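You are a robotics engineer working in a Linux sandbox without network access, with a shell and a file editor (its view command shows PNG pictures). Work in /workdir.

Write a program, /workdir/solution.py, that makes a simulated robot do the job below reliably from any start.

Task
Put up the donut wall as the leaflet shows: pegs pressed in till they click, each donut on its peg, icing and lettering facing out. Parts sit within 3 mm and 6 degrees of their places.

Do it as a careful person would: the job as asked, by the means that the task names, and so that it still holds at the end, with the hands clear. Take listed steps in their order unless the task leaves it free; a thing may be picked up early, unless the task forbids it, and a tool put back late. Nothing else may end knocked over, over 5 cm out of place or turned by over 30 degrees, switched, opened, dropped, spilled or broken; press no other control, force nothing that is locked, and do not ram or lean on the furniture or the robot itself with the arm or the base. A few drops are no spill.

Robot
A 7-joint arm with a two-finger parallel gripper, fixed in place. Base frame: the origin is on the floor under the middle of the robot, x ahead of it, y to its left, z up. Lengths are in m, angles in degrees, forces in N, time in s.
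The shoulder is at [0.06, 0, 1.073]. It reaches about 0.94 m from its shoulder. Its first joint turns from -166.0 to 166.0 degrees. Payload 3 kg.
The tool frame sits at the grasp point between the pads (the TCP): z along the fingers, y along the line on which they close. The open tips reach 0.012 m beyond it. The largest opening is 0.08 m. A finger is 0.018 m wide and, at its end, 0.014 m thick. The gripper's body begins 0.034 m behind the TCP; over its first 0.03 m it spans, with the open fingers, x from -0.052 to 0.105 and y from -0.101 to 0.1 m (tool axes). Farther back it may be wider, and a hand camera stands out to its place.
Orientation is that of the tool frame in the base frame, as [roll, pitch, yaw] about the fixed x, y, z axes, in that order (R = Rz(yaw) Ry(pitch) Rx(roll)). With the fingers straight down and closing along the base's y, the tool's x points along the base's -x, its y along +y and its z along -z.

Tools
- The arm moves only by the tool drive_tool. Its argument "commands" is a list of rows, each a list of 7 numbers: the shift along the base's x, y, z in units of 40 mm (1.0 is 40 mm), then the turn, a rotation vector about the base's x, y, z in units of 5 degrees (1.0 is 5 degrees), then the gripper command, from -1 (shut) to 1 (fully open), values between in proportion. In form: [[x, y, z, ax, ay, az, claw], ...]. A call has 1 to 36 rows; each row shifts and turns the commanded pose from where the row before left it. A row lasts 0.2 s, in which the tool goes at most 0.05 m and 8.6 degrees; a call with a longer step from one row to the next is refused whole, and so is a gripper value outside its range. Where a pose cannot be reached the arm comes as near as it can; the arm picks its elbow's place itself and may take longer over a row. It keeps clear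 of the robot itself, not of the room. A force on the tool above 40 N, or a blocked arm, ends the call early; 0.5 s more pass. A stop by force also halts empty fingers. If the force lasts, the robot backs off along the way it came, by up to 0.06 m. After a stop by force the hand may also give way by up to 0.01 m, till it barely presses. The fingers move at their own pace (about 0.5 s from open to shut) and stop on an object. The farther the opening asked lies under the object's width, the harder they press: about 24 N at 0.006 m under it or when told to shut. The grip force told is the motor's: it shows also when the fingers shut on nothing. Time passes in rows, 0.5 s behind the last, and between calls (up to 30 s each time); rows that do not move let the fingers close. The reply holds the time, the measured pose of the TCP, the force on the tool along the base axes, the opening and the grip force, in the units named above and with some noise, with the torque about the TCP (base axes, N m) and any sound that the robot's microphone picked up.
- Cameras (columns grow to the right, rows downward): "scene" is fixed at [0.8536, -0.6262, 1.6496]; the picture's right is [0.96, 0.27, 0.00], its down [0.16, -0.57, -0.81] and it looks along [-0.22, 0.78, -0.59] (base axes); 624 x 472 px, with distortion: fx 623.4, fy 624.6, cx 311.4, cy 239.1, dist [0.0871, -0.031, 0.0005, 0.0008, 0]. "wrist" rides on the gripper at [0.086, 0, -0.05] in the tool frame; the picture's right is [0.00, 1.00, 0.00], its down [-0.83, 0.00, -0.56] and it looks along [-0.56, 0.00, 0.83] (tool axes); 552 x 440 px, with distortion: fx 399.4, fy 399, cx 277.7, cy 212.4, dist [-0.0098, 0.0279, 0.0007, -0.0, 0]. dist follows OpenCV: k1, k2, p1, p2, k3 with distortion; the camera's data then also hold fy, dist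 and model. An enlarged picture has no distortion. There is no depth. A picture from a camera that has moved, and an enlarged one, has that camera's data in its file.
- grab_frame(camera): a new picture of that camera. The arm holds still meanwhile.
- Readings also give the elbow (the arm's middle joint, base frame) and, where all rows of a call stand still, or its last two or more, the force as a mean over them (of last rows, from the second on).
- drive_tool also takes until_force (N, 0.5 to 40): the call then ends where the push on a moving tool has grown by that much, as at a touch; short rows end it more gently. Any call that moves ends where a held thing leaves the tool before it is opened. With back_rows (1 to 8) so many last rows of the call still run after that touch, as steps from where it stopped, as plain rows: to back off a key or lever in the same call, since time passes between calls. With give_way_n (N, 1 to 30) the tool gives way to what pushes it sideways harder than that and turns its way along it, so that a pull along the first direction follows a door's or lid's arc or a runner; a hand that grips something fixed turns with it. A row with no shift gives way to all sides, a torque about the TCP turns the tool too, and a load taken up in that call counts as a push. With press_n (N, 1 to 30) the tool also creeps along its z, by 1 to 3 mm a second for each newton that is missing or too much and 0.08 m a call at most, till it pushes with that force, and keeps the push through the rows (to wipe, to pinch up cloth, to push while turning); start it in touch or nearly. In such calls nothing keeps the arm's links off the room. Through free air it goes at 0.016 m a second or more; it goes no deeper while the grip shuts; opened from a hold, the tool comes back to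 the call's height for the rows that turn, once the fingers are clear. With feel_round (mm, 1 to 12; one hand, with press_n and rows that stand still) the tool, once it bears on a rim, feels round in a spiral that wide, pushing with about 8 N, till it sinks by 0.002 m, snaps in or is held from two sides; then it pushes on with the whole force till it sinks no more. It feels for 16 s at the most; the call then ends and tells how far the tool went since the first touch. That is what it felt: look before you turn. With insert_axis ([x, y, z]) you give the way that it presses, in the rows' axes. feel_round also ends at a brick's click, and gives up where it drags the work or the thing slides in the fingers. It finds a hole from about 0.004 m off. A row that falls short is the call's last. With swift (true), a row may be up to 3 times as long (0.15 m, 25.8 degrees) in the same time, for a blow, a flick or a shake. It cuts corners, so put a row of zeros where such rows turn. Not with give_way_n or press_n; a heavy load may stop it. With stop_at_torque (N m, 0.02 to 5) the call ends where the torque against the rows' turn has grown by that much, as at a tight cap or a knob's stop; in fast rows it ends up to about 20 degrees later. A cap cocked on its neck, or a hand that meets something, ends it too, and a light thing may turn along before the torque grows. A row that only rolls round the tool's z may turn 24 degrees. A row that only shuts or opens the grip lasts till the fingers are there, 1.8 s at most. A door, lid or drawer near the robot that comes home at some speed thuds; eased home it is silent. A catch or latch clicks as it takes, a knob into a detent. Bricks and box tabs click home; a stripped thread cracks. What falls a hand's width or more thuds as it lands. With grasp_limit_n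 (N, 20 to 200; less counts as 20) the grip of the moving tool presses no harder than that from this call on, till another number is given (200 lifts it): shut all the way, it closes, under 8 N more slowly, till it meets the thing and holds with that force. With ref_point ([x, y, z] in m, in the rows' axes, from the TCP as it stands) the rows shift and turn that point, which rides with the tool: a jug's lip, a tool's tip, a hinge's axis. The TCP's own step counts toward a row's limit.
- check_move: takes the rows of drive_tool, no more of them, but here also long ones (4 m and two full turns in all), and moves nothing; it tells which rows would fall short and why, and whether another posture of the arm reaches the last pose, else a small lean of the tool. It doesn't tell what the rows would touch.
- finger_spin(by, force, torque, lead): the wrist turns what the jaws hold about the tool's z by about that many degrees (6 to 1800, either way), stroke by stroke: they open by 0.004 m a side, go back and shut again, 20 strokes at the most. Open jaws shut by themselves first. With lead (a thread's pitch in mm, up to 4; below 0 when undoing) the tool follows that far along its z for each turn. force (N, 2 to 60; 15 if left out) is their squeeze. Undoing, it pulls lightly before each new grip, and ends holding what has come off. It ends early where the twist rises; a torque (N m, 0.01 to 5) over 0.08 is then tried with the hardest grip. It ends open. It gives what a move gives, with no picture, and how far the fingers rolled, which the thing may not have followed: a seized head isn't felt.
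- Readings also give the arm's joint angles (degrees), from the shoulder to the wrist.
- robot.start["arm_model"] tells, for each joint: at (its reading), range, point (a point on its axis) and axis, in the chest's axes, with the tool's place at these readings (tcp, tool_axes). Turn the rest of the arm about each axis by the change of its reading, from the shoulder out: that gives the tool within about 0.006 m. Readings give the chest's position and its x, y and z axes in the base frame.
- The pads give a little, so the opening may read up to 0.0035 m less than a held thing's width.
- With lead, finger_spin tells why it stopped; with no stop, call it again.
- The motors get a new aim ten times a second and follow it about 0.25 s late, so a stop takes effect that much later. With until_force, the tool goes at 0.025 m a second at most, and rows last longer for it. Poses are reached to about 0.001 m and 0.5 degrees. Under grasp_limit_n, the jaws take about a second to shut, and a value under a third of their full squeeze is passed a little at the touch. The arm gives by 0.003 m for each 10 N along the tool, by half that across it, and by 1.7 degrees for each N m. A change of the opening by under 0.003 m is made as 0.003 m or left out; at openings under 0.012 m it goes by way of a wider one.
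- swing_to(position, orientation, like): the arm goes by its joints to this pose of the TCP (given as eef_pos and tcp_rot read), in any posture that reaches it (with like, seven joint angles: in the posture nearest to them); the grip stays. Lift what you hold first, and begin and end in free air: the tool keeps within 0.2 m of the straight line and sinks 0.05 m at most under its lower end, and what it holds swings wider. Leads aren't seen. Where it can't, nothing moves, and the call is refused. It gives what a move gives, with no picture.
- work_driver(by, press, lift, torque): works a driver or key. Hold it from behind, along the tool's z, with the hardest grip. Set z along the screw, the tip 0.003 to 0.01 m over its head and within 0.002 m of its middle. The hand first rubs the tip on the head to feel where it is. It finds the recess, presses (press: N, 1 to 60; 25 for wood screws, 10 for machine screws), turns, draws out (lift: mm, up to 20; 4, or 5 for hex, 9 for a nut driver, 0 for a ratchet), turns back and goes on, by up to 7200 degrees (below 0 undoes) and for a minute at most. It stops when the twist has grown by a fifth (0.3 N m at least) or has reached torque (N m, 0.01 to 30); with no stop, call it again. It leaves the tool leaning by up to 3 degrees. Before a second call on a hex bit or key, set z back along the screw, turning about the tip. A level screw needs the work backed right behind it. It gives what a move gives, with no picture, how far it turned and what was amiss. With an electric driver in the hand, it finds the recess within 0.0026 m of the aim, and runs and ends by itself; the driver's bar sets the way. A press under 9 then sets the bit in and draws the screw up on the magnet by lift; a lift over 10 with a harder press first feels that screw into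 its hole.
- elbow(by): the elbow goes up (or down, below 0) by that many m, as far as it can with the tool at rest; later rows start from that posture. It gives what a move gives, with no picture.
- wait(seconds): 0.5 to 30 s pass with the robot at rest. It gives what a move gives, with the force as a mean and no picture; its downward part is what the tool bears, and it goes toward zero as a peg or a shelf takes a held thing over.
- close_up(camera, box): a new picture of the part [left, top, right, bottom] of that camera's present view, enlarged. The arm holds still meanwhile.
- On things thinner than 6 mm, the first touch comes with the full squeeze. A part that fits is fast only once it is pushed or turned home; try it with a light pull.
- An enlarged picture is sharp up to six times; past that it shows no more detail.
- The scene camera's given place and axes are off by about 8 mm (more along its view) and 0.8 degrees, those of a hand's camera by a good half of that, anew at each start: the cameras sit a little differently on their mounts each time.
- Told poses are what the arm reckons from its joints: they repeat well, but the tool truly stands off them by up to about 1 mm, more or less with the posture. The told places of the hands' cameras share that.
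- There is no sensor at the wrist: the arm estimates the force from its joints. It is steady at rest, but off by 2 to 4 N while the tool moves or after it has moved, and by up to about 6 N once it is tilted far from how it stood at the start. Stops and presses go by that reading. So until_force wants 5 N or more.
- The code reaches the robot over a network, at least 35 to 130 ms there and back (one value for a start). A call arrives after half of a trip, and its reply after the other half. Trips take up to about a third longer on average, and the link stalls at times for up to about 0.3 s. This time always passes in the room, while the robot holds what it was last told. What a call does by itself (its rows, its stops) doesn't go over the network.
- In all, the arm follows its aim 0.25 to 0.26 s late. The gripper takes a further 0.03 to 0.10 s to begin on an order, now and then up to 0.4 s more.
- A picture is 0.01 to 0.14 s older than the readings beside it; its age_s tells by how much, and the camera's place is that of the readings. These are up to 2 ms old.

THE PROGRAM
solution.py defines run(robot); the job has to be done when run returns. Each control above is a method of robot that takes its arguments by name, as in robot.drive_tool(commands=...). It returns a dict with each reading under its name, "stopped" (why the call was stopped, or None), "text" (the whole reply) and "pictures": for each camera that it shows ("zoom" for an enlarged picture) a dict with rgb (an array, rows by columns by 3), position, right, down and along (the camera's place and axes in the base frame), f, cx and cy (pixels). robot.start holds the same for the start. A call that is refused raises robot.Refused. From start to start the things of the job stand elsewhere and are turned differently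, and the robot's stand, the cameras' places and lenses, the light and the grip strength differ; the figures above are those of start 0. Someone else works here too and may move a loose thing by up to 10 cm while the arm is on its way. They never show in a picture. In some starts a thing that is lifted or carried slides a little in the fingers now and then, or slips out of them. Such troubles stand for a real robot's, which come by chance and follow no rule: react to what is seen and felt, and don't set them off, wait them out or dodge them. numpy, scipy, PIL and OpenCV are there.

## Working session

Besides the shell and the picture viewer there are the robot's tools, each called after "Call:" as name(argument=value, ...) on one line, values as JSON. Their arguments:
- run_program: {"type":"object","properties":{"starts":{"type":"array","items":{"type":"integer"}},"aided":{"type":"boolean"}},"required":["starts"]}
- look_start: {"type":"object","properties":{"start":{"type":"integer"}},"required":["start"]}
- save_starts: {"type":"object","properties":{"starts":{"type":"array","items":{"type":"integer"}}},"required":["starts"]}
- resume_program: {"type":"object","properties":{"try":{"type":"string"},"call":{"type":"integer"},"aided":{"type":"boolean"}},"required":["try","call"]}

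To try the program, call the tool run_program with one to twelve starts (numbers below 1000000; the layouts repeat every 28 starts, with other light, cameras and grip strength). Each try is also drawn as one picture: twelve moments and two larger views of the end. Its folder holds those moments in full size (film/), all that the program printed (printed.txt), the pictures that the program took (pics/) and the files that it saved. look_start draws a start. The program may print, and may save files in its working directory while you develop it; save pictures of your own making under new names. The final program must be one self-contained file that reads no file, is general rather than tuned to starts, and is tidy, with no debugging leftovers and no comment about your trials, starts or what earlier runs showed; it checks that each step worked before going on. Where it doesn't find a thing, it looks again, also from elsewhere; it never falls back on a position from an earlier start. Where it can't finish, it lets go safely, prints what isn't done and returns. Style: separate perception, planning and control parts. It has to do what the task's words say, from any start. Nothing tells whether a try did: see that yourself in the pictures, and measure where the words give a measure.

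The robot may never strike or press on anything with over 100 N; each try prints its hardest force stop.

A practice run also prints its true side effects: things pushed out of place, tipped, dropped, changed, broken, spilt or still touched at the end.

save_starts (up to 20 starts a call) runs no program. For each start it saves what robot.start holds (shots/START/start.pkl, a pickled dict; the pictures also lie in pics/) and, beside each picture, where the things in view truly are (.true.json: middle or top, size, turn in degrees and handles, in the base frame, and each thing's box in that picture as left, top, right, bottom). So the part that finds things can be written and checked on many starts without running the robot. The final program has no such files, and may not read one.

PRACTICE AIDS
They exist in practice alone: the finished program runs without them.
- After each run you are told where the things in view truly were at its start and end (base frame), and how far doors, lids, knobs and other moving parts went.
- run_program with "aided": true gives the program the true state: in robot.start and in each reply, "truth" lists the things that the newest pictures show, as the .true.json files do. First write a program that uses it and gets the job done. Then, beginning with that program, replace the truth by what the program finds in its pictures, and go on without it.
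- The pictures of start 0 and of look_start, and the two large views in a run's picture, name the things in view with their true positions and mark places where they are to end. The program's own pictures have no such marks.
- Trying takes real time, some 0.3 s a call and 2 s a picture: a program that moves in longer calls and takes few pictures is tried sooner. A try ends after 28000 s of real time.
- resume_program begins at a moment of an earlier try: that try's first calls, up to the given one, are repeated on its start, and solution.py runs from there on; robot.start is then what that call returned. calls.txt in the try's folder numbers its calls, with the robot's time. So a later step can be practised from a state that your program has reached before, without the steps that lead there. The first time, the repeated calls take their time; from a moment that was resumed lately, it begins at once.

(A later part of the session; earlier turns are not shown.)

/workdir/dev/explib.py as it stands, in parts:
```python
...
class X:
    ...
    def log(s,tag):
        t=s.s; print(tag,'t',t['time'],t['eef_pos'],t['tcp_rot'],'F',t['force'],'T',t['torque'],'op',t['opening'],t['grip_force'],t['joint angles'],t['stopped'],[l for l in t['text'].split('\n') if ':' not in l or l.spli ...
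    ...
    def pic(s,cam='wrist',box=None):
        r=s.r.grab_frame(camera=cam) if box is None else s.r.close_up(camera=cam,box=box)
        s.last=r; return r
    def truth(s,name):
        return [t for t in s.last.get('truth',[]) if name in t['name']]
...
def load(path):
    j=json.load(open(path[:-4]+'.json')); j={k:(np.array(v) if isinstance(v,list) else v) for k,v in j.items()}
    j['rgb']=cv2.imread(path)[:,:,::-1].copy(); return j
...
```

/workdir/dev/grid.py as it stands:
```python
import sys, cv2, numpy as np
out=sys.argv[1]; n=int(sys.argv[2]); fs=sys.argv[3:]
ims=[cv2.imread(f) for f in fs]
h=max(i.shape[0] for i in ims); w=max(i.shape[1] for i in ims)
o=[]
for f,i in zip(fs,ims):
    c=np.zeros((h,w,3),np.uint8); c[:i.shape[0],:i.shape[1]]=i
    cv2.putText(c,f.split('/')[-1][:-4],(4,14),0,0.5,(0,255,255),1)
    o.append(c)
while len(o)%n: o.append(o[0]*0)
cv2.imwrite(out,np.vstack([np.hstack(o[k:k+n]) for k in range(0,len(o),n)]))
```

View /workdir/dev/g.png

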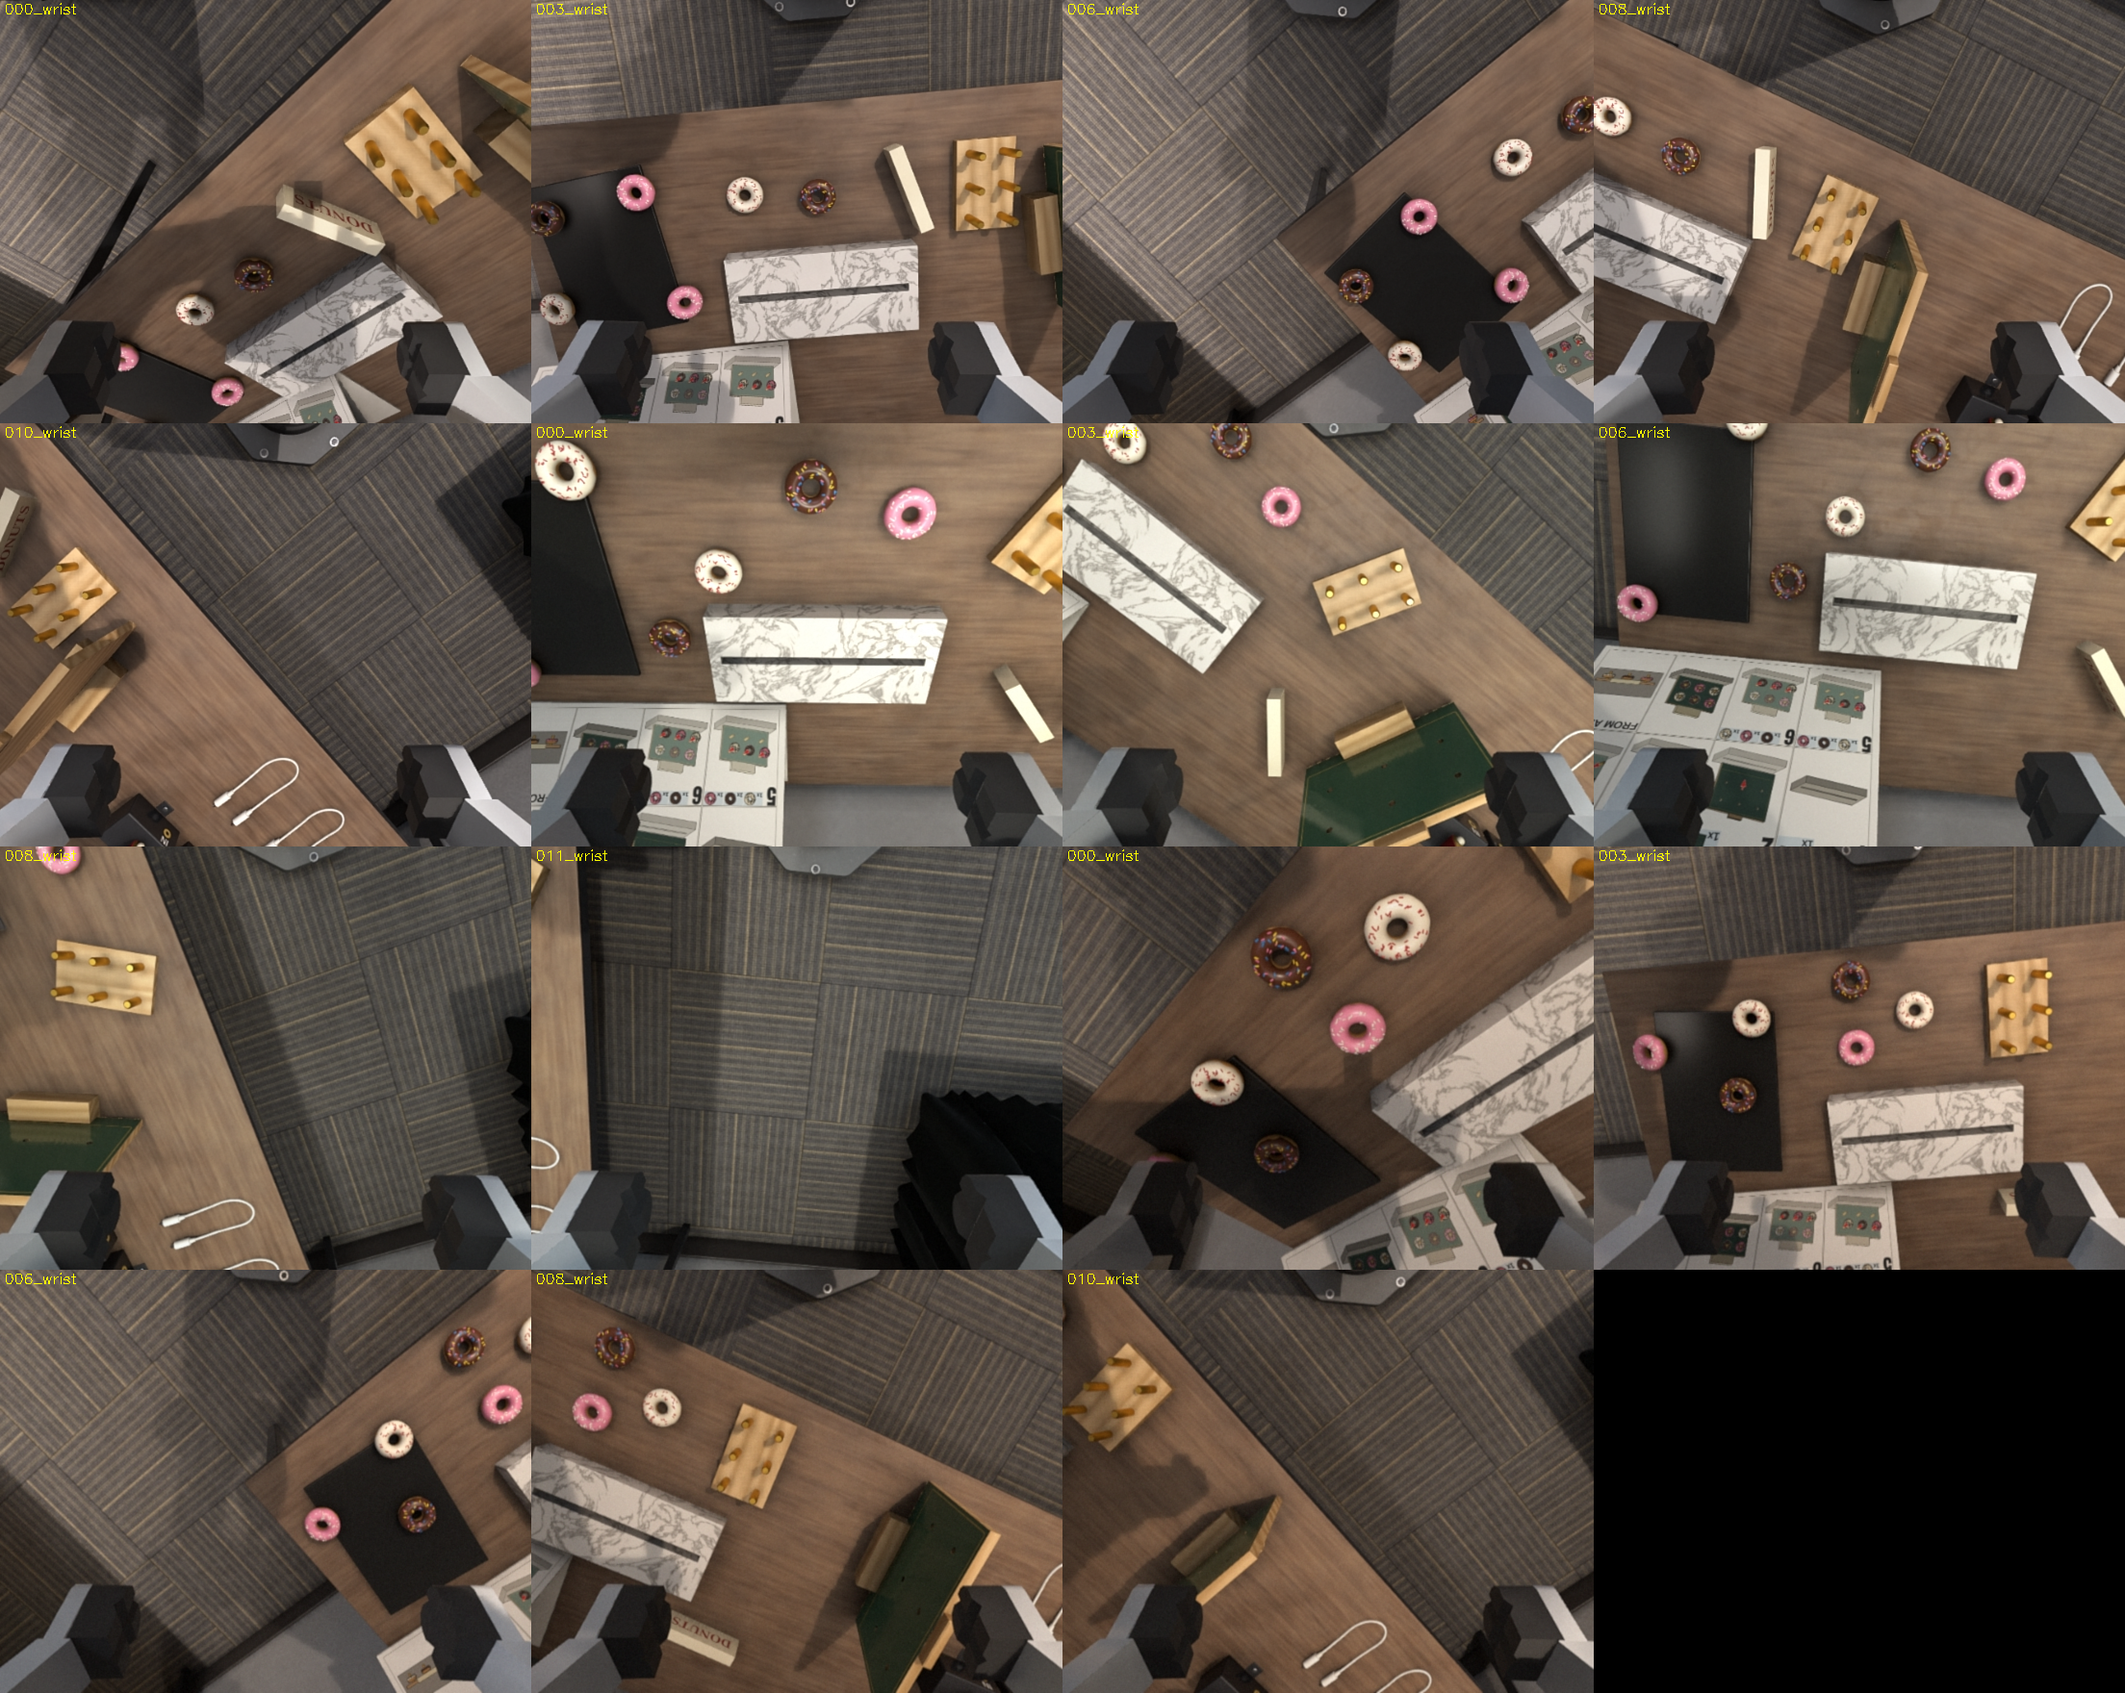

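```bash
cd /workdir; cat runs/013_start0/pics/003_wrist.json; echo; cat runs/010_start16/pics/185_zoom.json; echo; python - <<'E'
import pickle, json
st=pickle.load(open('shots/0/start.pkl','rb'))
print({k:(v if k!='rgb' else v.shape) for k,v in st['pictures']['wrist'].items()})
print([k for k in st])
T=json.load(open('runs/013_start0/truth.json')); print(T[0]); print(T[2])
E
ls runs/009_start16/pics | head -50; cat runs/009_start16/pics/088_zoom.json 2>/dev/null
```

```text
{"position": [0.4126, 0.296, 1.3033], "right": [-0.6424, 0.7664, 0.0018], "down": [0.7436, 0.6228, 0.2435], "along": [0.1855, 0.1578, -0.9699], "f": 399.4, "cx": 277.7, "cy": 212.4, "fy": 399.0, "dist": [-0.0098, 0.0279, 0.0007, -0.0, 0], "model": "radial", "age_s": 0.043}
{"position": [0.4905, -0.6375, 1.404], "right": [0.9997, 0.0239, 0.0], "down": [0.0137, -0.5716, -0.8205], "along": [-0.0196, 0.8202, -0.5717], "f": 4968.8, "cx": 320.2, "cy": 849.4, "age_s": 0.05}
{'position': array([0.1295, 0.4136, 1.1155]), 'right': array([ 2.3e-03,  1.0e+00, -6.0e-04]), 'down': array([ 0.827 , -0.0015,  0.5622]), 'along': array([ 0.5622, -0.0017, -0.827 ]), 'f': 399.4, 'cx': 277.7, 'cy': 212.4, 'fy': 399.0, 'dist': array([-0.0098,  0.0279,  0.0007, -0.    ,  0.    ]), 'model': 'radial', 'age_s': 0.013, 'rgb': (440, 552, 3)}
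['stopped', 'text', 'time', 'eef_pos', 'tcp_rot', 'force', 'torque', 'opening', 'grip_force', 'joint angles', 'elbow', 'chest position', 'chest axes', 'pictures', 'arm_model']
{'name': 'peg board', 'centre': [0.288, 0.704, 0.856], 'size': [0.26, 0.216, 0.012], 'yaw': 53.0, 'tilt': 90, 'foot_top_z': [0.748, 0.964]}
{'name': 'pink ring donut', 'centre': [0.651, 0.188, 0.757], 'size': [0.054, 0.054, 0.021], 'yaw': -165.0, 'tilt': 0, 'foot_top_z': [0.747, 0.768]}
090_wrist.json
090_wrist.png
093_wrist.json
093_wrist.png
097_wrist.json
097_wrist.png
104_wrist.json
104_wrist.png
105_scene.json
105_scene.png
107_wrist.json
107_wrist.png
108_zoom.json
108_zoom.png
110_wrist.json
110_wrist.png
111_zoom.json
111_zoom.png
114_wrist.json
114_wrist.png
117_wrist.json
117_wrist.png
120_wrist.json
120_wrist.png
121_scene.json
121_scene.png
```

```bash
cd /workdir; mkdir -p src; cat > src/a_head.py <<'E'
"""Puts up the donut wall: board into the foot, sign on its tab, six pegs, six donuts.

Poses are 4 x 4 matrices in the base frame; lengths are in m and angles in degrees, but for the
planner's joint vectors, which are in radians. The frames of the foot, the board and the sign have
their origin in the middle of the underside, x away from the onlooker, y to the left and z up.
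A peg's frame lies in its outer end and a donut's in its middle, with z out of the wall.
"""
import itertools
import warnings

import cv2
import numpy as np
from scipy import ndimage
from scipy.spatial.transform import Rotation

# ------------------------------------------------------------------------------------------------
# The kit and the leaflet's plan
# ------------------------------------------------------------------------------------------------
TABLE_Z = 0.74
FOOT = np.array([0.140, 0.290, 0.032])
SLOT = np.array([0.0128, 0.261, 0.024])
SLOT_X = -0.004
BOARD = np.array([0.012, 0.260, 0.200])
TAB = np.array([0.010, 0.060, 0.016])
BOARD_HOLDER = np.array([0.080, 0.120, 0.035])
SIGN = np.array([0.020, 0.130, 0.042])
PEG_RADIUS, PEG_BODY, PEG_TENON = 0.006, 0.042, 0.009
PEG_TOP = 0.058
PEG_HOLDER = np.array([0.136, 0.084, 0.016])
PEG_PITCH = 0.048
DONUT_RADIUS, DONUT_HOLE, DONUT_HEIGHT = 0.027, 0.0087, 0.021
DONUT_STANDOFF = 0.0165
HOLE_RADIUS = 0.00425
HOLES = [(y, z) for z in (0.158, 0.082) for y in (0.085, 0.0, -0.085)]
ICINGS = ["pink", "brown", "white", "white", "pink", "brown"]

X, Y, Z = np.eye(3)


class Trouble(Exception):
    """A step did not work."""


# ------------------------------------------------------------------------------------------------
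# Geometry
# ------------------------------------------------------------------------------------------------
def unit(v):
    return v / np.maximum(np.linalg.norm(v, axis=-1, keepdims=True), 1e-12)


def pose(rotation=np.eye(3), position=(0, 0, 0)):
    result = np.eye(4)
    result[:3, :3], result[:3, 3] = rotation, position
    return result


def shift(*offset):
    return pose(position=offset if len(offset) == 3 else offset[0])


def turn(axis, degrees):
    return pose(cv2.Rodrigues(np.radians(degrees) * np.asarray(axis, float))[0])


def inverse(frame):
    return pose(frame[:3, :3].T, -frame[:3, :3].T @ frame[:3, 3])


def carry(frame, points):
    return np.asarray(points) @ frame[:3, :3].T + frame[:3, 3]


def place(frame):
    return frame[:3, 3]


def nudge(step):
    """The small motion that a shift (m) and a rotation vector (degrees) stand for."""
    return pose(cv2.Rodrigues(np.radians(np.asarray(step[3:6], float)))[0], step[:3])


def difference(start, end):
    """Shift and rotation vector (degrees) from one pose to another, in base axes."""
    rotation = Rotation.from_matrix(end[:3, :3] @ start[:3, :3].T)
    return place(end) - place(start), rotation.as_rotvec(degrees=True)


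def apart(first, second):
    """Distance and angle between two poses."""
    return tuple(np.linalg.norm(part) for part in difference(first, second))


def standing(x, y, yaw, z=TABLE_Z):
    return shift(x, y, z) @ turn(Z, yaw)


def heading(vector):
    return np.degrees(np.arctan2(vector[1], vector[0]))


def bearing(degrees):
    return np.array([np.cos(np.radians(degrees)), np.sin(np.radians(degrees)), 0.0])


def along_axis(axis, position):
    """A pose whose z is the given axis."""
    axis = unit(axis)
    side = unit(np.cross(axis, X if abs(axis[0]) < 0.9 else Y))
    return pose(np.c_[np.cross(side, axis), side, axis], position)


E
cat > dev/lib.py <<'E'
import sys, json, glob, os, pickle, time
exec(''.join(open(f).read() for f in sorted(glob.glob('/workdir/src/[a-c]*.py'))))
np.set_printoptions(precision=4,suppress=True,linewidth=180)
def raw(path):
    j=json.load(open(path[:-4]+'.json')); j['rgb']=cv2.imread(path)[:,:,::-1].copy(); return j
def save(n,im):
    im=np.clip(im,0,255).astype(np.uint8); cv2.imwrite(n,im[:,:,::-1] if im.ndim==3 else im)
def tile(ims,n):
    ims=[np.clip(i if i.ndim==3 else np.dstack([i]*3),0,255).astype(np.uint8) for i in ims]
    h=max(i.shape[0] for i in ims); w=max(i.shape[1] for i in ims); o=[]
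    for i in ims:
        c=np.zeros((h,w,3),np.uint8); c[:i.shape[0],:i.shape[1]]=i; o.append(c)
    while len(o)%n: o.append(o[0]*0)
    return np.vstack([np.hstack(o[k:k+n]) for k in range(0,len(o),n)])
def label(im,t):
    im=np.ascontiguousarray(np.clip(im,0,255).astype(np.uint8)); cv2.putText(im,str(t),(3,13),0,0.45,(255,255,0),1); return im
E
ls runs/005_start16/pics runs/004_start16/pics | grep png | tr '\n' ' '
```

```text
000_scene.png 000_wrist.png 001_zoom.png 002_zoom.png 003_zoom.png 004_zoom.png 005_zoom.png 006_zoom.png 007_zoom.png 008_zoom.png 000_scene.png 000_wrist.png 003_wrist.png 004_zoom.png 005_zoom.png 008_wrist.png 009_zoom.png 010_zoom.png 012_wrist.png 013_zoom.png 015_wrist.png 016_zoom.png 020_wrist.png 021_zoom.png 022_zoom.png 023_zoom.png 026_wrist.png 027_zoom.png 031_wrist.png 032_zoom.png 034_wrist.png 035_zoom.png 
```

```bash
cd /workdir; d=runs/005_start16/pics; python dev/grid.py dev/g.png 4 $d/{003_wrist,004_zoom,005_zoom,008_wrist,009_zoom,012_wrist,015_wrist,016_zoom,020_wrist,021_zoom,026_wrist,031_wrist}.png
```

```text
(no output)
```

View /workdir/dev/g.png

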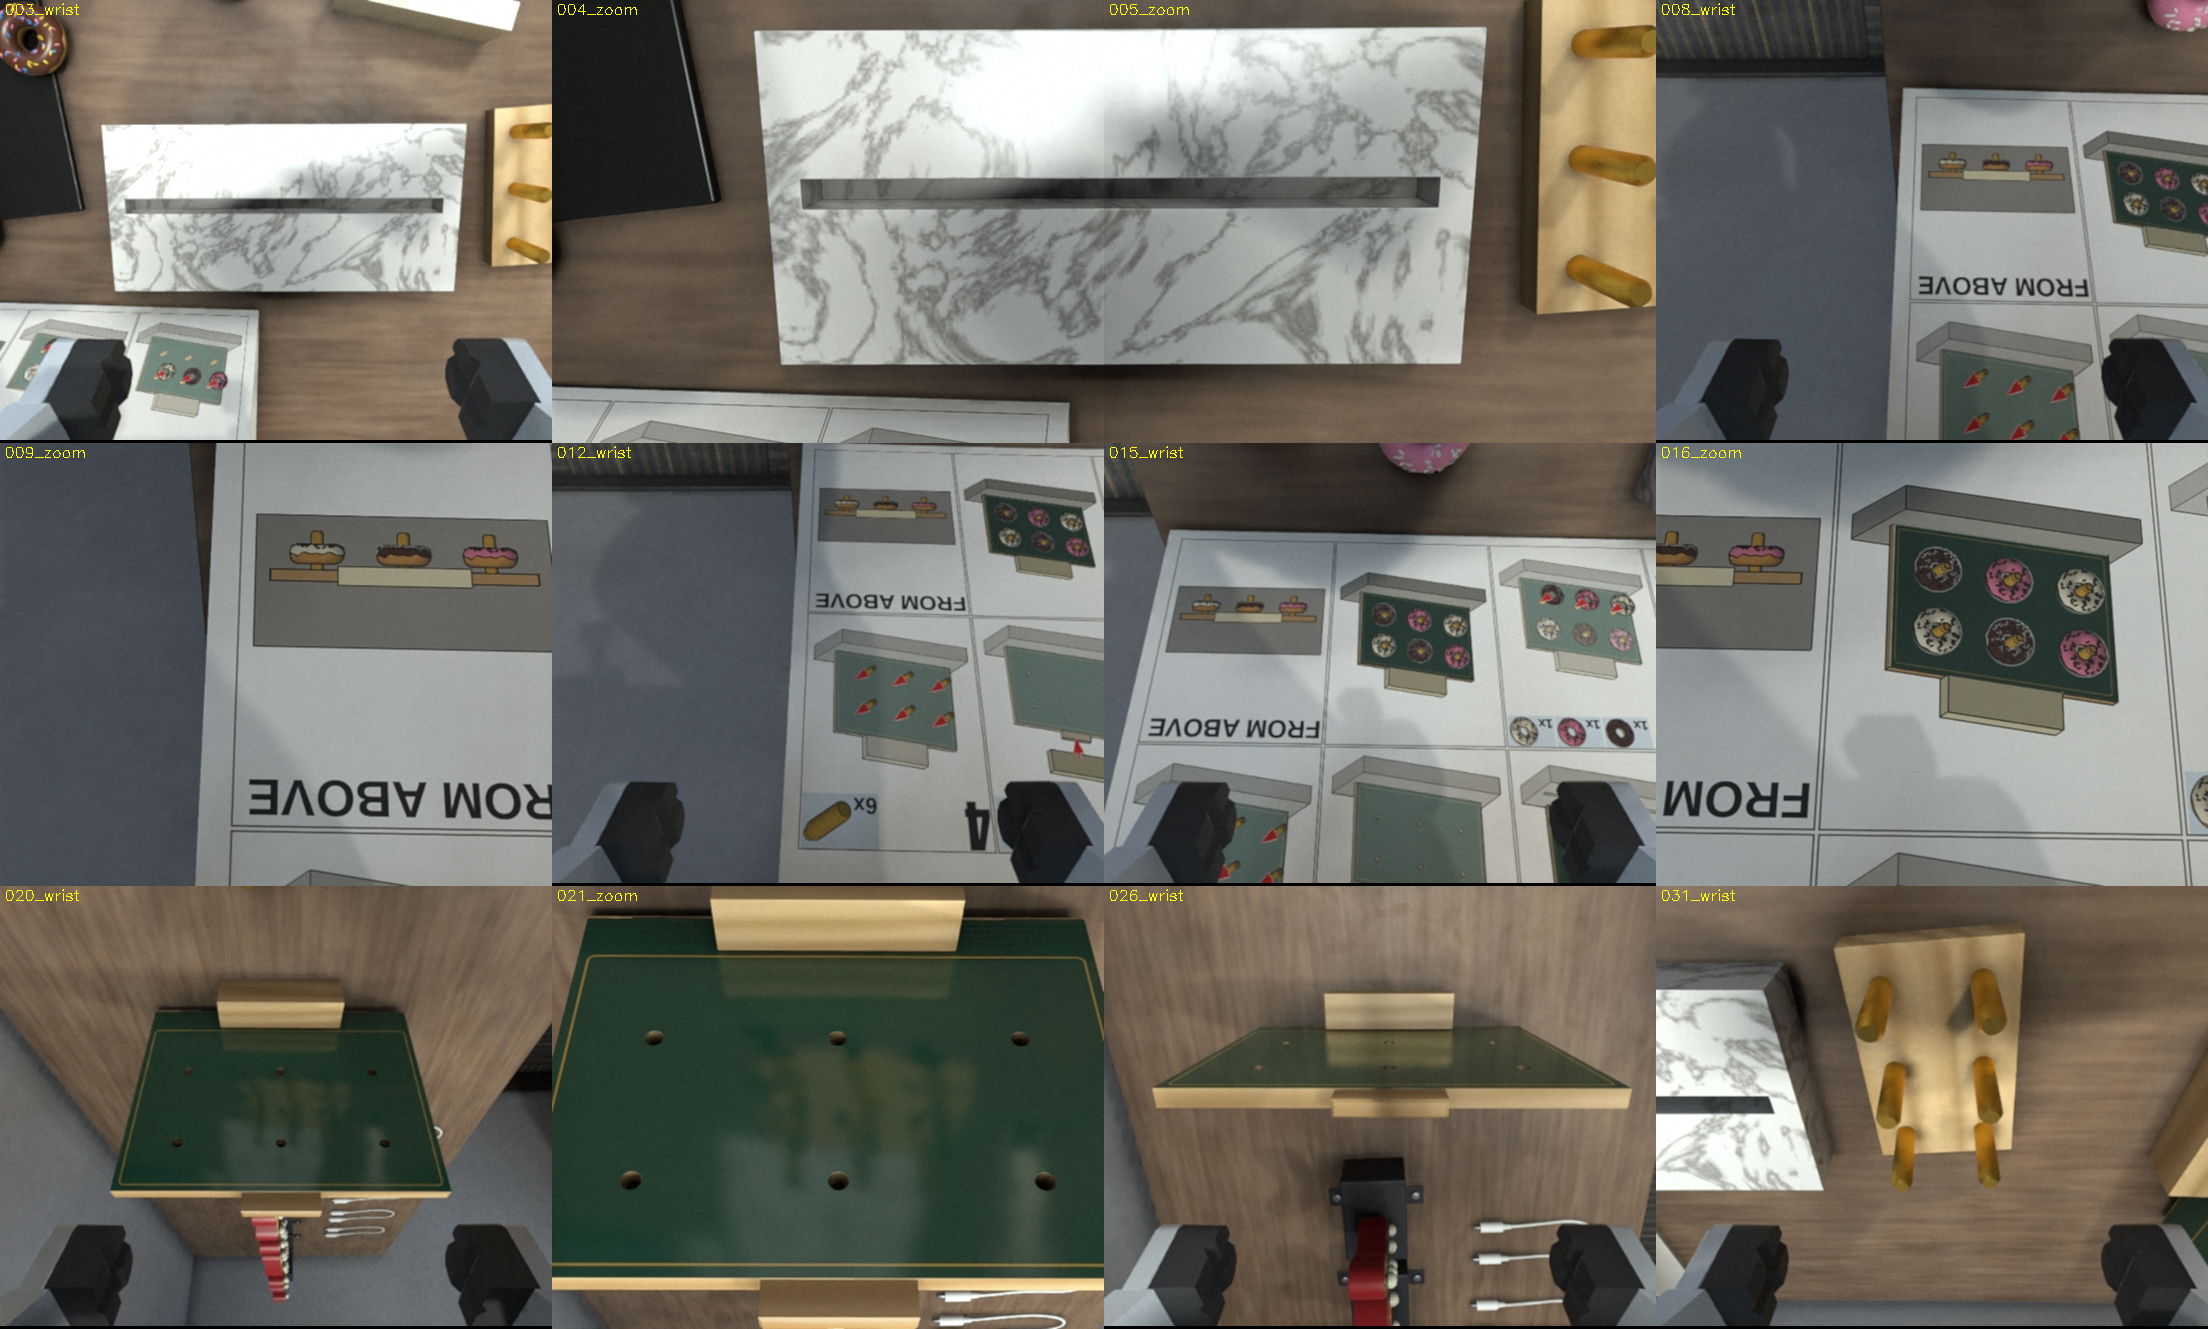

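```bash
cd /workdir; cat > src/b1_camera.py <<'E'
# ------------------------------------------------------------------------------------------------
# Perception: pictures and the fitting of outlines
# ------------------------------------------------------------------------------------------------
CAMERA = pose(np.c_[[0, 1, 0], [-0.8270, 0, -0.5622], [-0.5622, 0, 0.8270]], [0.086, 0, -0.05])
BRIGHT = np.array([1, 1, 1]) / np.sqrt(3)


class Box:
    """A box of the given size round the origin of a pose."""

    def __init__(self, frame, size):
        self.frame, self.half = frame, np.asarray(size, float) / 2

    @classmethod
    def between(cls, frame, low, high):
        low, high = np.minimum(low, high), np.maximum(low, high)
        return cls(frame @ shift((low + high) / 2), high - low)

    @classmethod
    def on(cls, frame, size):
        """The box that stands on the origin of the pose."""
        return cls(frame @ shift(0, 0, size[2] / 2), size)

    def moved(self, frame):
        return Box(frame @ self.frame, 2 * self.half)

    def hides(self, eye, points):
        start = carry(inverse(self.frame), eye)
        way = carry(inverse(self.frame), points) - start
        way = np.where(np.abs(way) < 1e-9, 1e-9, way)
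        first, second = (-self.half - start) / way, (self.half - start) / way
        enter, leave = np.minimum(first, second).max(-1), np.maximum(first, second).min(-1)
        return (enter < leave) & (enter < 1) & (leave > 0)


def finger_boxes(opening):
    """The two fingers in the tool frame."""
    steps = [(0.0105, 0.0145, -0.010, 0.012), (0.0105, 0.021, -0.022, -0.010), (0.012, 0.027, -0.036, -0.022)]
    return [Box.between(np.eye(4), (-x, side * opening / 2, back), (x, side * (opening / 2 + y), front))
            for side in (-1, 1) for x, y, back, front in steps]


class Picture:
    """A picture of the hand's camera. `mount` is how the camera truly sits off its told place."""

    def __init__(self, shot, mount, opening):
        self.rgb = np.asarray(shot["rgb"], np.float32)
        u, _, v = np.linalg.svd(np.c_[shot["right"], shot["down"], shot["along"]])
        self.told = pose(u @ v, shot["position"])
        self.tool = self.told @ inverse(CAMERA)
        self.mount = mount
        self.focal = np.array([shot["f"], shot.get("fy", shot["f"])])
        self.centre = np.array([shot["cx"], shot["cy"]])
        self.lens = np.asarray(shot.get("dist", np.zeros(5)), float)
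        self.fingers = [Box(self.tool @ box.frame, 2 * box.half + 0.003) for box in finger_boxes(opening)]
        self.screens = []

    @property
    def frame(self):
        return self.told @ self.mount

    @property
    def eye(self):
        return place(self.frame)

    def _distort(self, flat):
        k1, k2, p1, p2, k3 = self.lens
        x, y = flat[..., 0], flat[..., 1]
        r2 = np.minimum(x * x + y * y, 2.0)
        gain = 1 + r2 * (k1 + r2 * (k2 + r2 * k3))
        return np.stack([x * gain + 2 * p1 * x * y + p2 * (r2 + 2 * x * x),
                         y * gain + 2 * p2 * x * y + p1 * (r2 + 2 * y * y)], -1)

    def project(self, points, remount=np.eye(4)):
        seen = carry(inverse(self.frame @ remount), points)
        flat = np.clip(seen[..., :2] / np.maximum(seen[..., 2:], 1e-4), -5, 5)
        return self._distort(flat) * self.focal + self.centre

    def rays(self, pixels):
        flat = target = (np.asarray(pixels, float) - self.centre) / self.focal
        for _ in range(4):
            flat = flat + target - self._distort(flat)
        return unit(np.concatenate([flat, np.ones_like(flat[..., :1])], -1)) @ self.frame[:3, :3].T

    def at_height(self, pixels, z):
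        rays = self.rays(pixels)
        return self.eye + rays * (z - self.eye[2]) / np.minimum(rays[..., 2:], -1e-3)

    def shows(self, points, rim=3):
        pixels = self.project(points)
        shown = ((pixels > rim) & (pixels < np.array(self.rgb.shape[1::-1]) - 1 - rim)).all(-1)
        for box in self.fingers + self.screens:
            shown &= ~box.hides(self.eye, points)
        return shown

    def sample(self, pixels, image=None):
        pixels = np.asarray(pixels, np.float32)
        grid = pixels.reshape(pixels.shape[0], -1, 2)
        values = cv2.remap(self.rgb if image is None else image, grid, None, cv2.INTER_LINEAR,
                           borderMode=cv2.BORDER_REPLICATE)
        return values.reshape(pixels.shape[:-1] + values.shape[2:])

    def colours(self, points):
        return self.sample(self.project(points))

    def scale(self, point):
        """Pixels to the metre at this point."""
        return self.focal[0] / max(carry(inverse(self.frame), point)[2], 0.02)


class Plan:
    """A picture redrawn on the xy plane of a pose: rows run along its x, columns along its y."""

    def __init__(self, picture, frame, radius, cell):
        self.frame, self.cell, self.middle = frame, cell, int(radius / cell)
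        ticks = np.arange(-self.middle, self.middle + 1) * cell
        points = carry(frame, np.stack(np.meshgrid(ticks, ticks, [0.0], indexing="ij"), -1)[:, :, 0])
        blur = 0.4 * cell * picture.scale(place(frame))
        self.rgb = picture.sample(picture.project(points), cv2.GaussianBlur(picture.rgb, (0, 0), max(blur, 0.3)))
        self.shown = picture.shows(points)

    def point(self, row, column):
        return carry(self.frame, [(row - self.middle) * self.cell, (column - self.middle) * self.cell, 0])

    def search(self, layers, score, step):
        """The best score and pose of a pattern that repeats after half a turn.

        `score` gets a function mean(layer, x, y) over the ranges x and y of the pattern; the last
        layer is the share that the picture shows.
        """
        stack = np.dstack([layer * self.shown for layer in layers] + [self.shown]).astype(np.float32)
        size, pad, best = stack.shape[0], int(0.2 / self.cell), (-np.inf, None)
        for angle in np.arange(0, 180, step):
            spin = cv2.getRotationMatrix2D((self.middle, self.middle), -angle, 1)
            sums = cv2.integral(np.pad(cv2.warpAffine(stack, spin, (size, size)), ((pad, pad), (pad, pad), (0, 0))),
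                                sdepth=cv2.CV_32F).transpose(2, 0, 1).copy()

            def mean(layer, x, y):
                r0, c0 = (int(round(pad + 0.5 + low / self.cell)) for low in (min(x), min(y)))
                r1, c1 = (int(round(pad + 0.5 + high / self.cell)) for high in (max(x), max(y)))
                corner = [sums[layer, r:r + size, c:c + size] for r in (r0, r1) for c in (c0, c1)]
                return (corner[0] - corner[1] - corner[2] + corner[3]) / ((r1 - r0) * (c1 - c0))

            scores = score(mean)
            row, column = np.unravel_index(np.argmax(scores), scores.shape)
            if scores[row, column] > best[0]:
                offset = shift((row - self.middle) * self.cell, (column - self.middle) * self.cell, 0)
                best = scores[row, column], self.frame @ turn(Z, angle) @ offset
        return best


def edge(start, end, inward, tint=None, spacing=0.006):
    """Sample points of a straight edge. Inward of it lies more of the colour `tint`; None: any change."""
    start, end = np.asarray(start, float), np.asarray(end, float)
    count = max(2, int(np.linalg.norm(end - start) / spacing))
    points = start + np.outer((np.arange(count) + 1) / (count + 1), end - start)
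    return curve(points, end - start, inward, tint)


def curve(points, tangents, inward, tint=None):
    parts = [points, unit(np.asarray(tangents, float)), inward, np.zeros(3) if tint is None else tint]
    return np.stack(np.broadcast_arrays(*parts), 1)


def polygon(corners, tint=None, spacing=0.006):
    corners = np.asarray(corners, float)
    ends = np.roll(corners, -1, 0)
    return np.concatenate([edge(a, b, unit(corners.mean(0) - (a + b) / 2), tint, spacing)
                           for a, b in zip(corners, ends)])


def rectangle(size, z, x=0.0):
    return [(x + i * size[0] / 2, j * size[1] / 2, z) for i, j in ((-1, -1), (1, -1), (1, 1), (-1, 1))]


def trace(picture, samples, frame, reach):
    """Finds each sample's edge within `reach` of where it should be.

    Gives the samples in view, where their edges lie in the picture, the normals and the contrast.
    """
    samples = samples[picture.shows(carry(frame, samples[:, 0]), rim=5)]
    if not len(samples):
        return np.zeros((0, 3)), np.zeros((0, 2)), np.zeros((0, 2)), np.zeros(0)
    points, tangents, inward, tint = samples.transpose(1, 0, 2)
    pixels = picture.project(carry(frame, points))
    along = unit(picture.project(carry(frame, points + 1e-4 * tangents)) - pixels)
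    normal = along[:, ::-1] * (1, -1)
    normal *= np.sign(((picture.project(carry(frame, points + 1e-4 * inward)) - pixels) * normal).sum(1))[:, None]
    span = max(2.0, reach * picture.scale(carry(frame, points.mean(0))))
    offsets = np.arange(-int(2 * span) - 6, int(2 * span) + 7) / 2
    grid = (pixels[:, None, None] + offsets[:, None, None] * normal[:, None, None]
            + np.arange(-2, 3)[:, None] * along[:, None, None])
    profile = picture.sample(grid).mean(2)
    slope = 2 * ndimage.gaussian_filter1d(profile, 1.6, axis=1, order=1, mode="nearest")
    contrast = np.where(tint.any(1)[:, None], np.einsum("nkc,nc->nk", slope, tint), np.linalg.norm(slope, axis=2))
    peak = (contrast >= np.roll(contrast, 1, 1)) & (contrast >= np.roll(contrast, -1, 1)) & (np.abs(offsets) <= span)
    index = np.argmax(np.where(peak, contrast * np.exp(-0.7 * (offsets / span) ** 2), -1), 1).clip(1, len(offsets) - 2)
    rows = np.arange(len(index))
    before, top, after = (contrast[rows, index + k] for k in (-1, 0, 1))
    offset = offsets[index] + np.clip(0.25 * (after - before) / np.maximum(2 * top - before - after, 1e-6), -0.5, 0.5)
    return points, pixels + offset[:, None] * normal, normal, np.where(peak[rows, index], np.maximum(top, 0), 0)


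def settle(residuals, step, slack, weight, spread, rounds=4):
    """Robust least squares in which each unknown is also drawn to zero according to its slack."""
    free = np.flatnonzero(slack)
    for _ in range(rounds):
        misses = residuals(step)
        slopes = np.stack([(residuals(step + 1e-3 * slack * (np.arange(len(step)) == k)) - misses) / 1e-3
                           for k in free], 1)
        weighted = slopes.T * weight / (spread ** 2 + misses ** 2)
        step = step.copy()
        step[free] -= slack[free] * np.linalg.solve(weighted @ slopes + np.eye(len(free)),
                                                    weighted @ misses + step[free] / slack[free])
    return step


def fit(pictures, outline, guess, slack, reach=0.008, mount_slack=np.zeros(6)):
    """Moves `guess` till the outline lies on the pictures' edges.

    `outline` gives the edge samples seen from an eye in the thing's frame. `slack` tells how far
    the pose may be off along and about its own axes. Returns the pose, the share of the outline
    that was found, and the change of the camera's mount.
    """
    slack, step, support = np.r_[slack, mount_slack], np.zeros(12), 0.0
    mounts = [picture.mount for picture in pictures]
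    for span in reach * np.array([1, 0.7, 0.45, 0.25, 0.12, 0.06]):
        frame, marks = guess @ nudge(step[:6]), []
        for picture, mount in zip(pictures, mounts):
            picture.mount = mount @ nudge(step[6:])
            marks.append(trace(picture, outline(carry(inverse(frame), picture.eye)), frame, span))
            picture.mount = mount

        def residuals(trial):
            moved, remount = guess @ nudge(trial[:6]), nudge(trial[6:])
            return np.concatenate([((picture.project(carry(moved, points), remount) - found) * normal).sum(1)
                                   for picture, (points, found, normal, _) in zip(pictures, marks)])

        contrast = np.concatenate([mark[3] for mark in marks])
        if len(contrast) < 8:
            return guess, 0.0, np.eye(4)
        weight = contrast ** 2 / (contrast ** 2 + 4.0 ** 2)
        step = settle(residuals, step, slack, weight, max(0.4, 0.2 * span * pictures[0].scale(place(frame))))
        support = np.mean((np.abs(residuals(step)) < 1.0) & (contrast > 1.5))
    return guess @ nudge(step[:6]), support, nudge(step[6:])


def log_colours(rgb):
    """Log brightness, and the log ratios of red to green and of green to blue."""
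    red, green, blue = np.moveaxis(np.log(rgb + 6.0), -1, 0)
    return (red + green + blue) / 3, red - green, green - blue


def ground(picture, z):
    """The level pose at this height in the middle of the picture."""
    return shift(picture.at_height(picture.centre, z))


E
cat > src/b2_things.py <<'E'
# ------------------------------------------------------------------------------------------------
# Perception: the foot
# ------------------------------------------------------------------------------------------------
FLAT = np.array([0.01, 0.01, 0, 0, 0, 5.0])


def foot_outline(_eye):
    return np.concatenate([polygon(rectangle(FOOT, FOOT[2]), BRIGHT),
                           polygon(rectangle(SLOT, FOOT[2], SLOT_X), -BRIGHT, 0.004)])


def find_foot(picture):
    """The foot, known by its dark slot between two bright bands, or None."""
    plan = Plan(picture, ground(picture, TABLE_Z + FOOT[2]), 0.5, 0.003)

    def score(mean):
        steps = [mean(0, (side * 0.012, side * 0.05), y) - mean(0, (-0.004, 0.004), y)
                 for side in (-1, 1) for y in ((-0.13, -0.045), (-0.045, 0.045), (0.045, 0.13))]
        ends = sum(mean(0, (-0.05, 0.05), (side * 0.125, side * 0.145))
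                   - mean(0, (-0.05, 0.05), (side * 0.148, side * 0.168)) for side in (-1, 1))
        whole = mean(-1, (-0.05, 0.05), (-0.168, 0.168)) > 0.995
        return whole * (np.min(steps, 0) + 0.25 * np.minimum(ends, 1.5))

    strength, frame = plan.search([log_colours(plan.rgb)[0]], score, 2.0)
    if strength < 0.4:
        return None
    if frame[:2, 0] @ place(frame)[:2] < 0:
        frame = frame @ turn(Z, 180)
    frame, support, _ = fit([picture], foot_outline, frame @ shift(-SLOT_X, 0, -FOOT[2]), FLAT + [0, 0, 0.004, 0, 0, 0])
    return standing(*place(frame)[:2], heading(frame[:, 0])) if support > 0.7 else None


E
cat >> dev/lib.py <<'E'
def P(path,mount=np.eye(4),opening=0.08): return Picture(raw(path),mount,opening)
def draw(pic,outline,frame,im=None,col=(0,255,0),k=1):
    im=cv2.resize(pic.rgb,None,fx=k,fy=k,interpolation=cv2.INTER_CUBIC).clip(0,255).astype(np.uint8) if im is None else im
    pts=carry(frame,outline(carry(inverse(frame),pic.eye))[:,0]); pts=pts[pic.shows(pts)]
    for u in pic.project(pts): cv2.circle(im,tuple(int(round(c*16)) for c in (u+0.5)*k-0.5),10,col,-1,cv2.LINE_AA,4)
    return im
E
cat > dev/t6.py <<'E'
exec(open('/workdir/dev/lib.py').read())
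for s in range(10):
    out=[]
    for f in sorted(glob.glob(f'runs/013_start{s}/pics/*wrist.png')):
        t=time.time(); F=find_foot(P(f))
        out.append('-' if F is None else '(%.4f %.4f %.2f)'%(*place(F)[:2],heading(F[:,0])))
    print(s,out,round(time.time()-t,2))
E
python dev/t6.py
```

```text
0 ['(0.5993 0.4979 45.16)', '(0.6013 0.5044 44.74)', '-', '-', '-'] 0.44
1 ['(0.6279 0.4603 44.95)', '(0.6275 0.4598 45.02)', '-', '-', '-'] 0.53
2 ['(0.5196 0.5072 45.66)', '(0.5211 0.5036 45.46)', '-', '(0.4878 0.5369 45.33)', '-'] 0.51
3 ['-', '(0.6321 0.2564 45.14)', '(0.6315 0.2540 45.19)', '-', '-'] 0.59
4 ['(0.6549 0.4326 45.39)', '(0.6268 0.4633 45.39)', '-', '-', '-'] 0.45
5 ['-', '(0.4802 0.4695 45.47)', '-', '(0.4654 0.4842 45.48)', '-'] 0.58
6 ['-', '(0.4938 0.4633 44.79)', '-', '-', '-'] 0.59
7 ['-', '(0.6264 0.5342 43.95)', '-', '-', '-'] 0.52
8 ['(0.6205 0.1379 -0.65)', '(0.6177 0.1886 -0.52)', '(0.6204 0.1389 -0.51)', '-', '-'] 0.54
9 ['-', '(0.5536 0.5438 44.91)', '-', '-', '-'] 0.41
```

```bash
cd /workdir; python - <<'E'
s=open('src/b2_things.py').read()
a=s.index("        ends = sum("); b=s.index("    strength, frame")
s=s[:a]+'''        for side in (-1, 1):
            end = (side * 0.133, side * 0.143)
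            steps.append(mean(0, (-0.004, 0.004), end) - mean(0, (-0.004, 0.004), (side * 0.112, side * 0.128)))
            steps.append(mean(0, (-0.05, 0.05), end) - mean(0, (-0.05, 0.05), (side * 0.148, side * 0.163)) + 0.15)
        return (mean(-1, (-0.05, 0.05), (-0.163, 0.163)) > 0.995) * np.min(steps, 0)

'''+s[b:]
s=s.replace("strength < 0.4","strength < 0.25")
open('src/b2_things.py','w').write(s)
E
python dev/t6.py
```

```text
0 ['(0.5994 0.4979 45.17)', '(0.6013 0.5044 44.74)', '-', '-', '-'] 0.73
1 ['(0.6279 0.4603 44.95)', '(0.6275 0.4598 45.02)', '-', '-', '-'] 0.59
2 ['(0.5196 0.5072 45.66)', '(0.5211 0.5036 45.46)', '-', '-', '-'] 0.55
3 ['-', '(0.6321 0.2564 45.14)', '(0.6315 0.2540 45.19)', '-', '-'] 0.65
4 ['-', '(0.6268 0.4633 45.39)', '-', '-', '-'] 0.6
5 ['-', '(0.4802 0.4695 45.47)', '-', '-', '-'] 0.69
6 ['-', '(0.4938 0.4633 44.79)', '-', '-', '-'] 0.66
7 ['-', '(0.6264 0.5342 43.95)', '-', '-', '-'] 0.63
8 ['(0.6205 0.1379 -0.65)', '-', '(0.6204 0.1389 -0.51)', '-', '-'] 0.58
9 ['-', '(0.5536 0.5438 44.91)', '-', '-', '-'] 0.6
```

```bash
cd /workdir; cat > dev/t7.py <<'E'
exec(open('/workdir/dev/lib.py').read())
ims=[]
for s in (0,2,3,5,8,9):
    pics=[P(f) for f in sorted(glob.glob(f'runs/013_start{s}/pics/*wrist.png'))[1:]]
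    F=next(f for f in map(find_foot,pics) if f is not None)
    best=None
    for p in pics:
        pl=Plan(p,F@shift(0,0.15,0),0.7,0.002)
        ticks=np.arange(-pl.middle,pl.middle+1)*pl.cell
        pts=carry(pl.frame,np.stack(np.meshgrid(ticks,ticks,[0.0],indexing='ij'),-1)[:,:,0])
        w=pl.shown/(0.1+np.linalg.norm(pts[...,:2]-p.eye[:2],axis=-1))
        if best is None: best,im=w,pl.rgb*pl.shown[...,None]
        else: im=np.where((w>best)[...,None],pl.rgb,im); best=np.maximum(best,w)
    im=im.copy(); im[::50]=im[::50]*0.6+[0,100,100]; im[:,25::50]=im[:,25::50]*0.6+[0,100,100]; im[350]=im[:,275]=(255,255,0)
    ims.append(label(im[::-1,::-1][150:530],s))
save('dev/g.png',tile(ims,2))
E
python dev/t7.py
```

```text
(no output)
```

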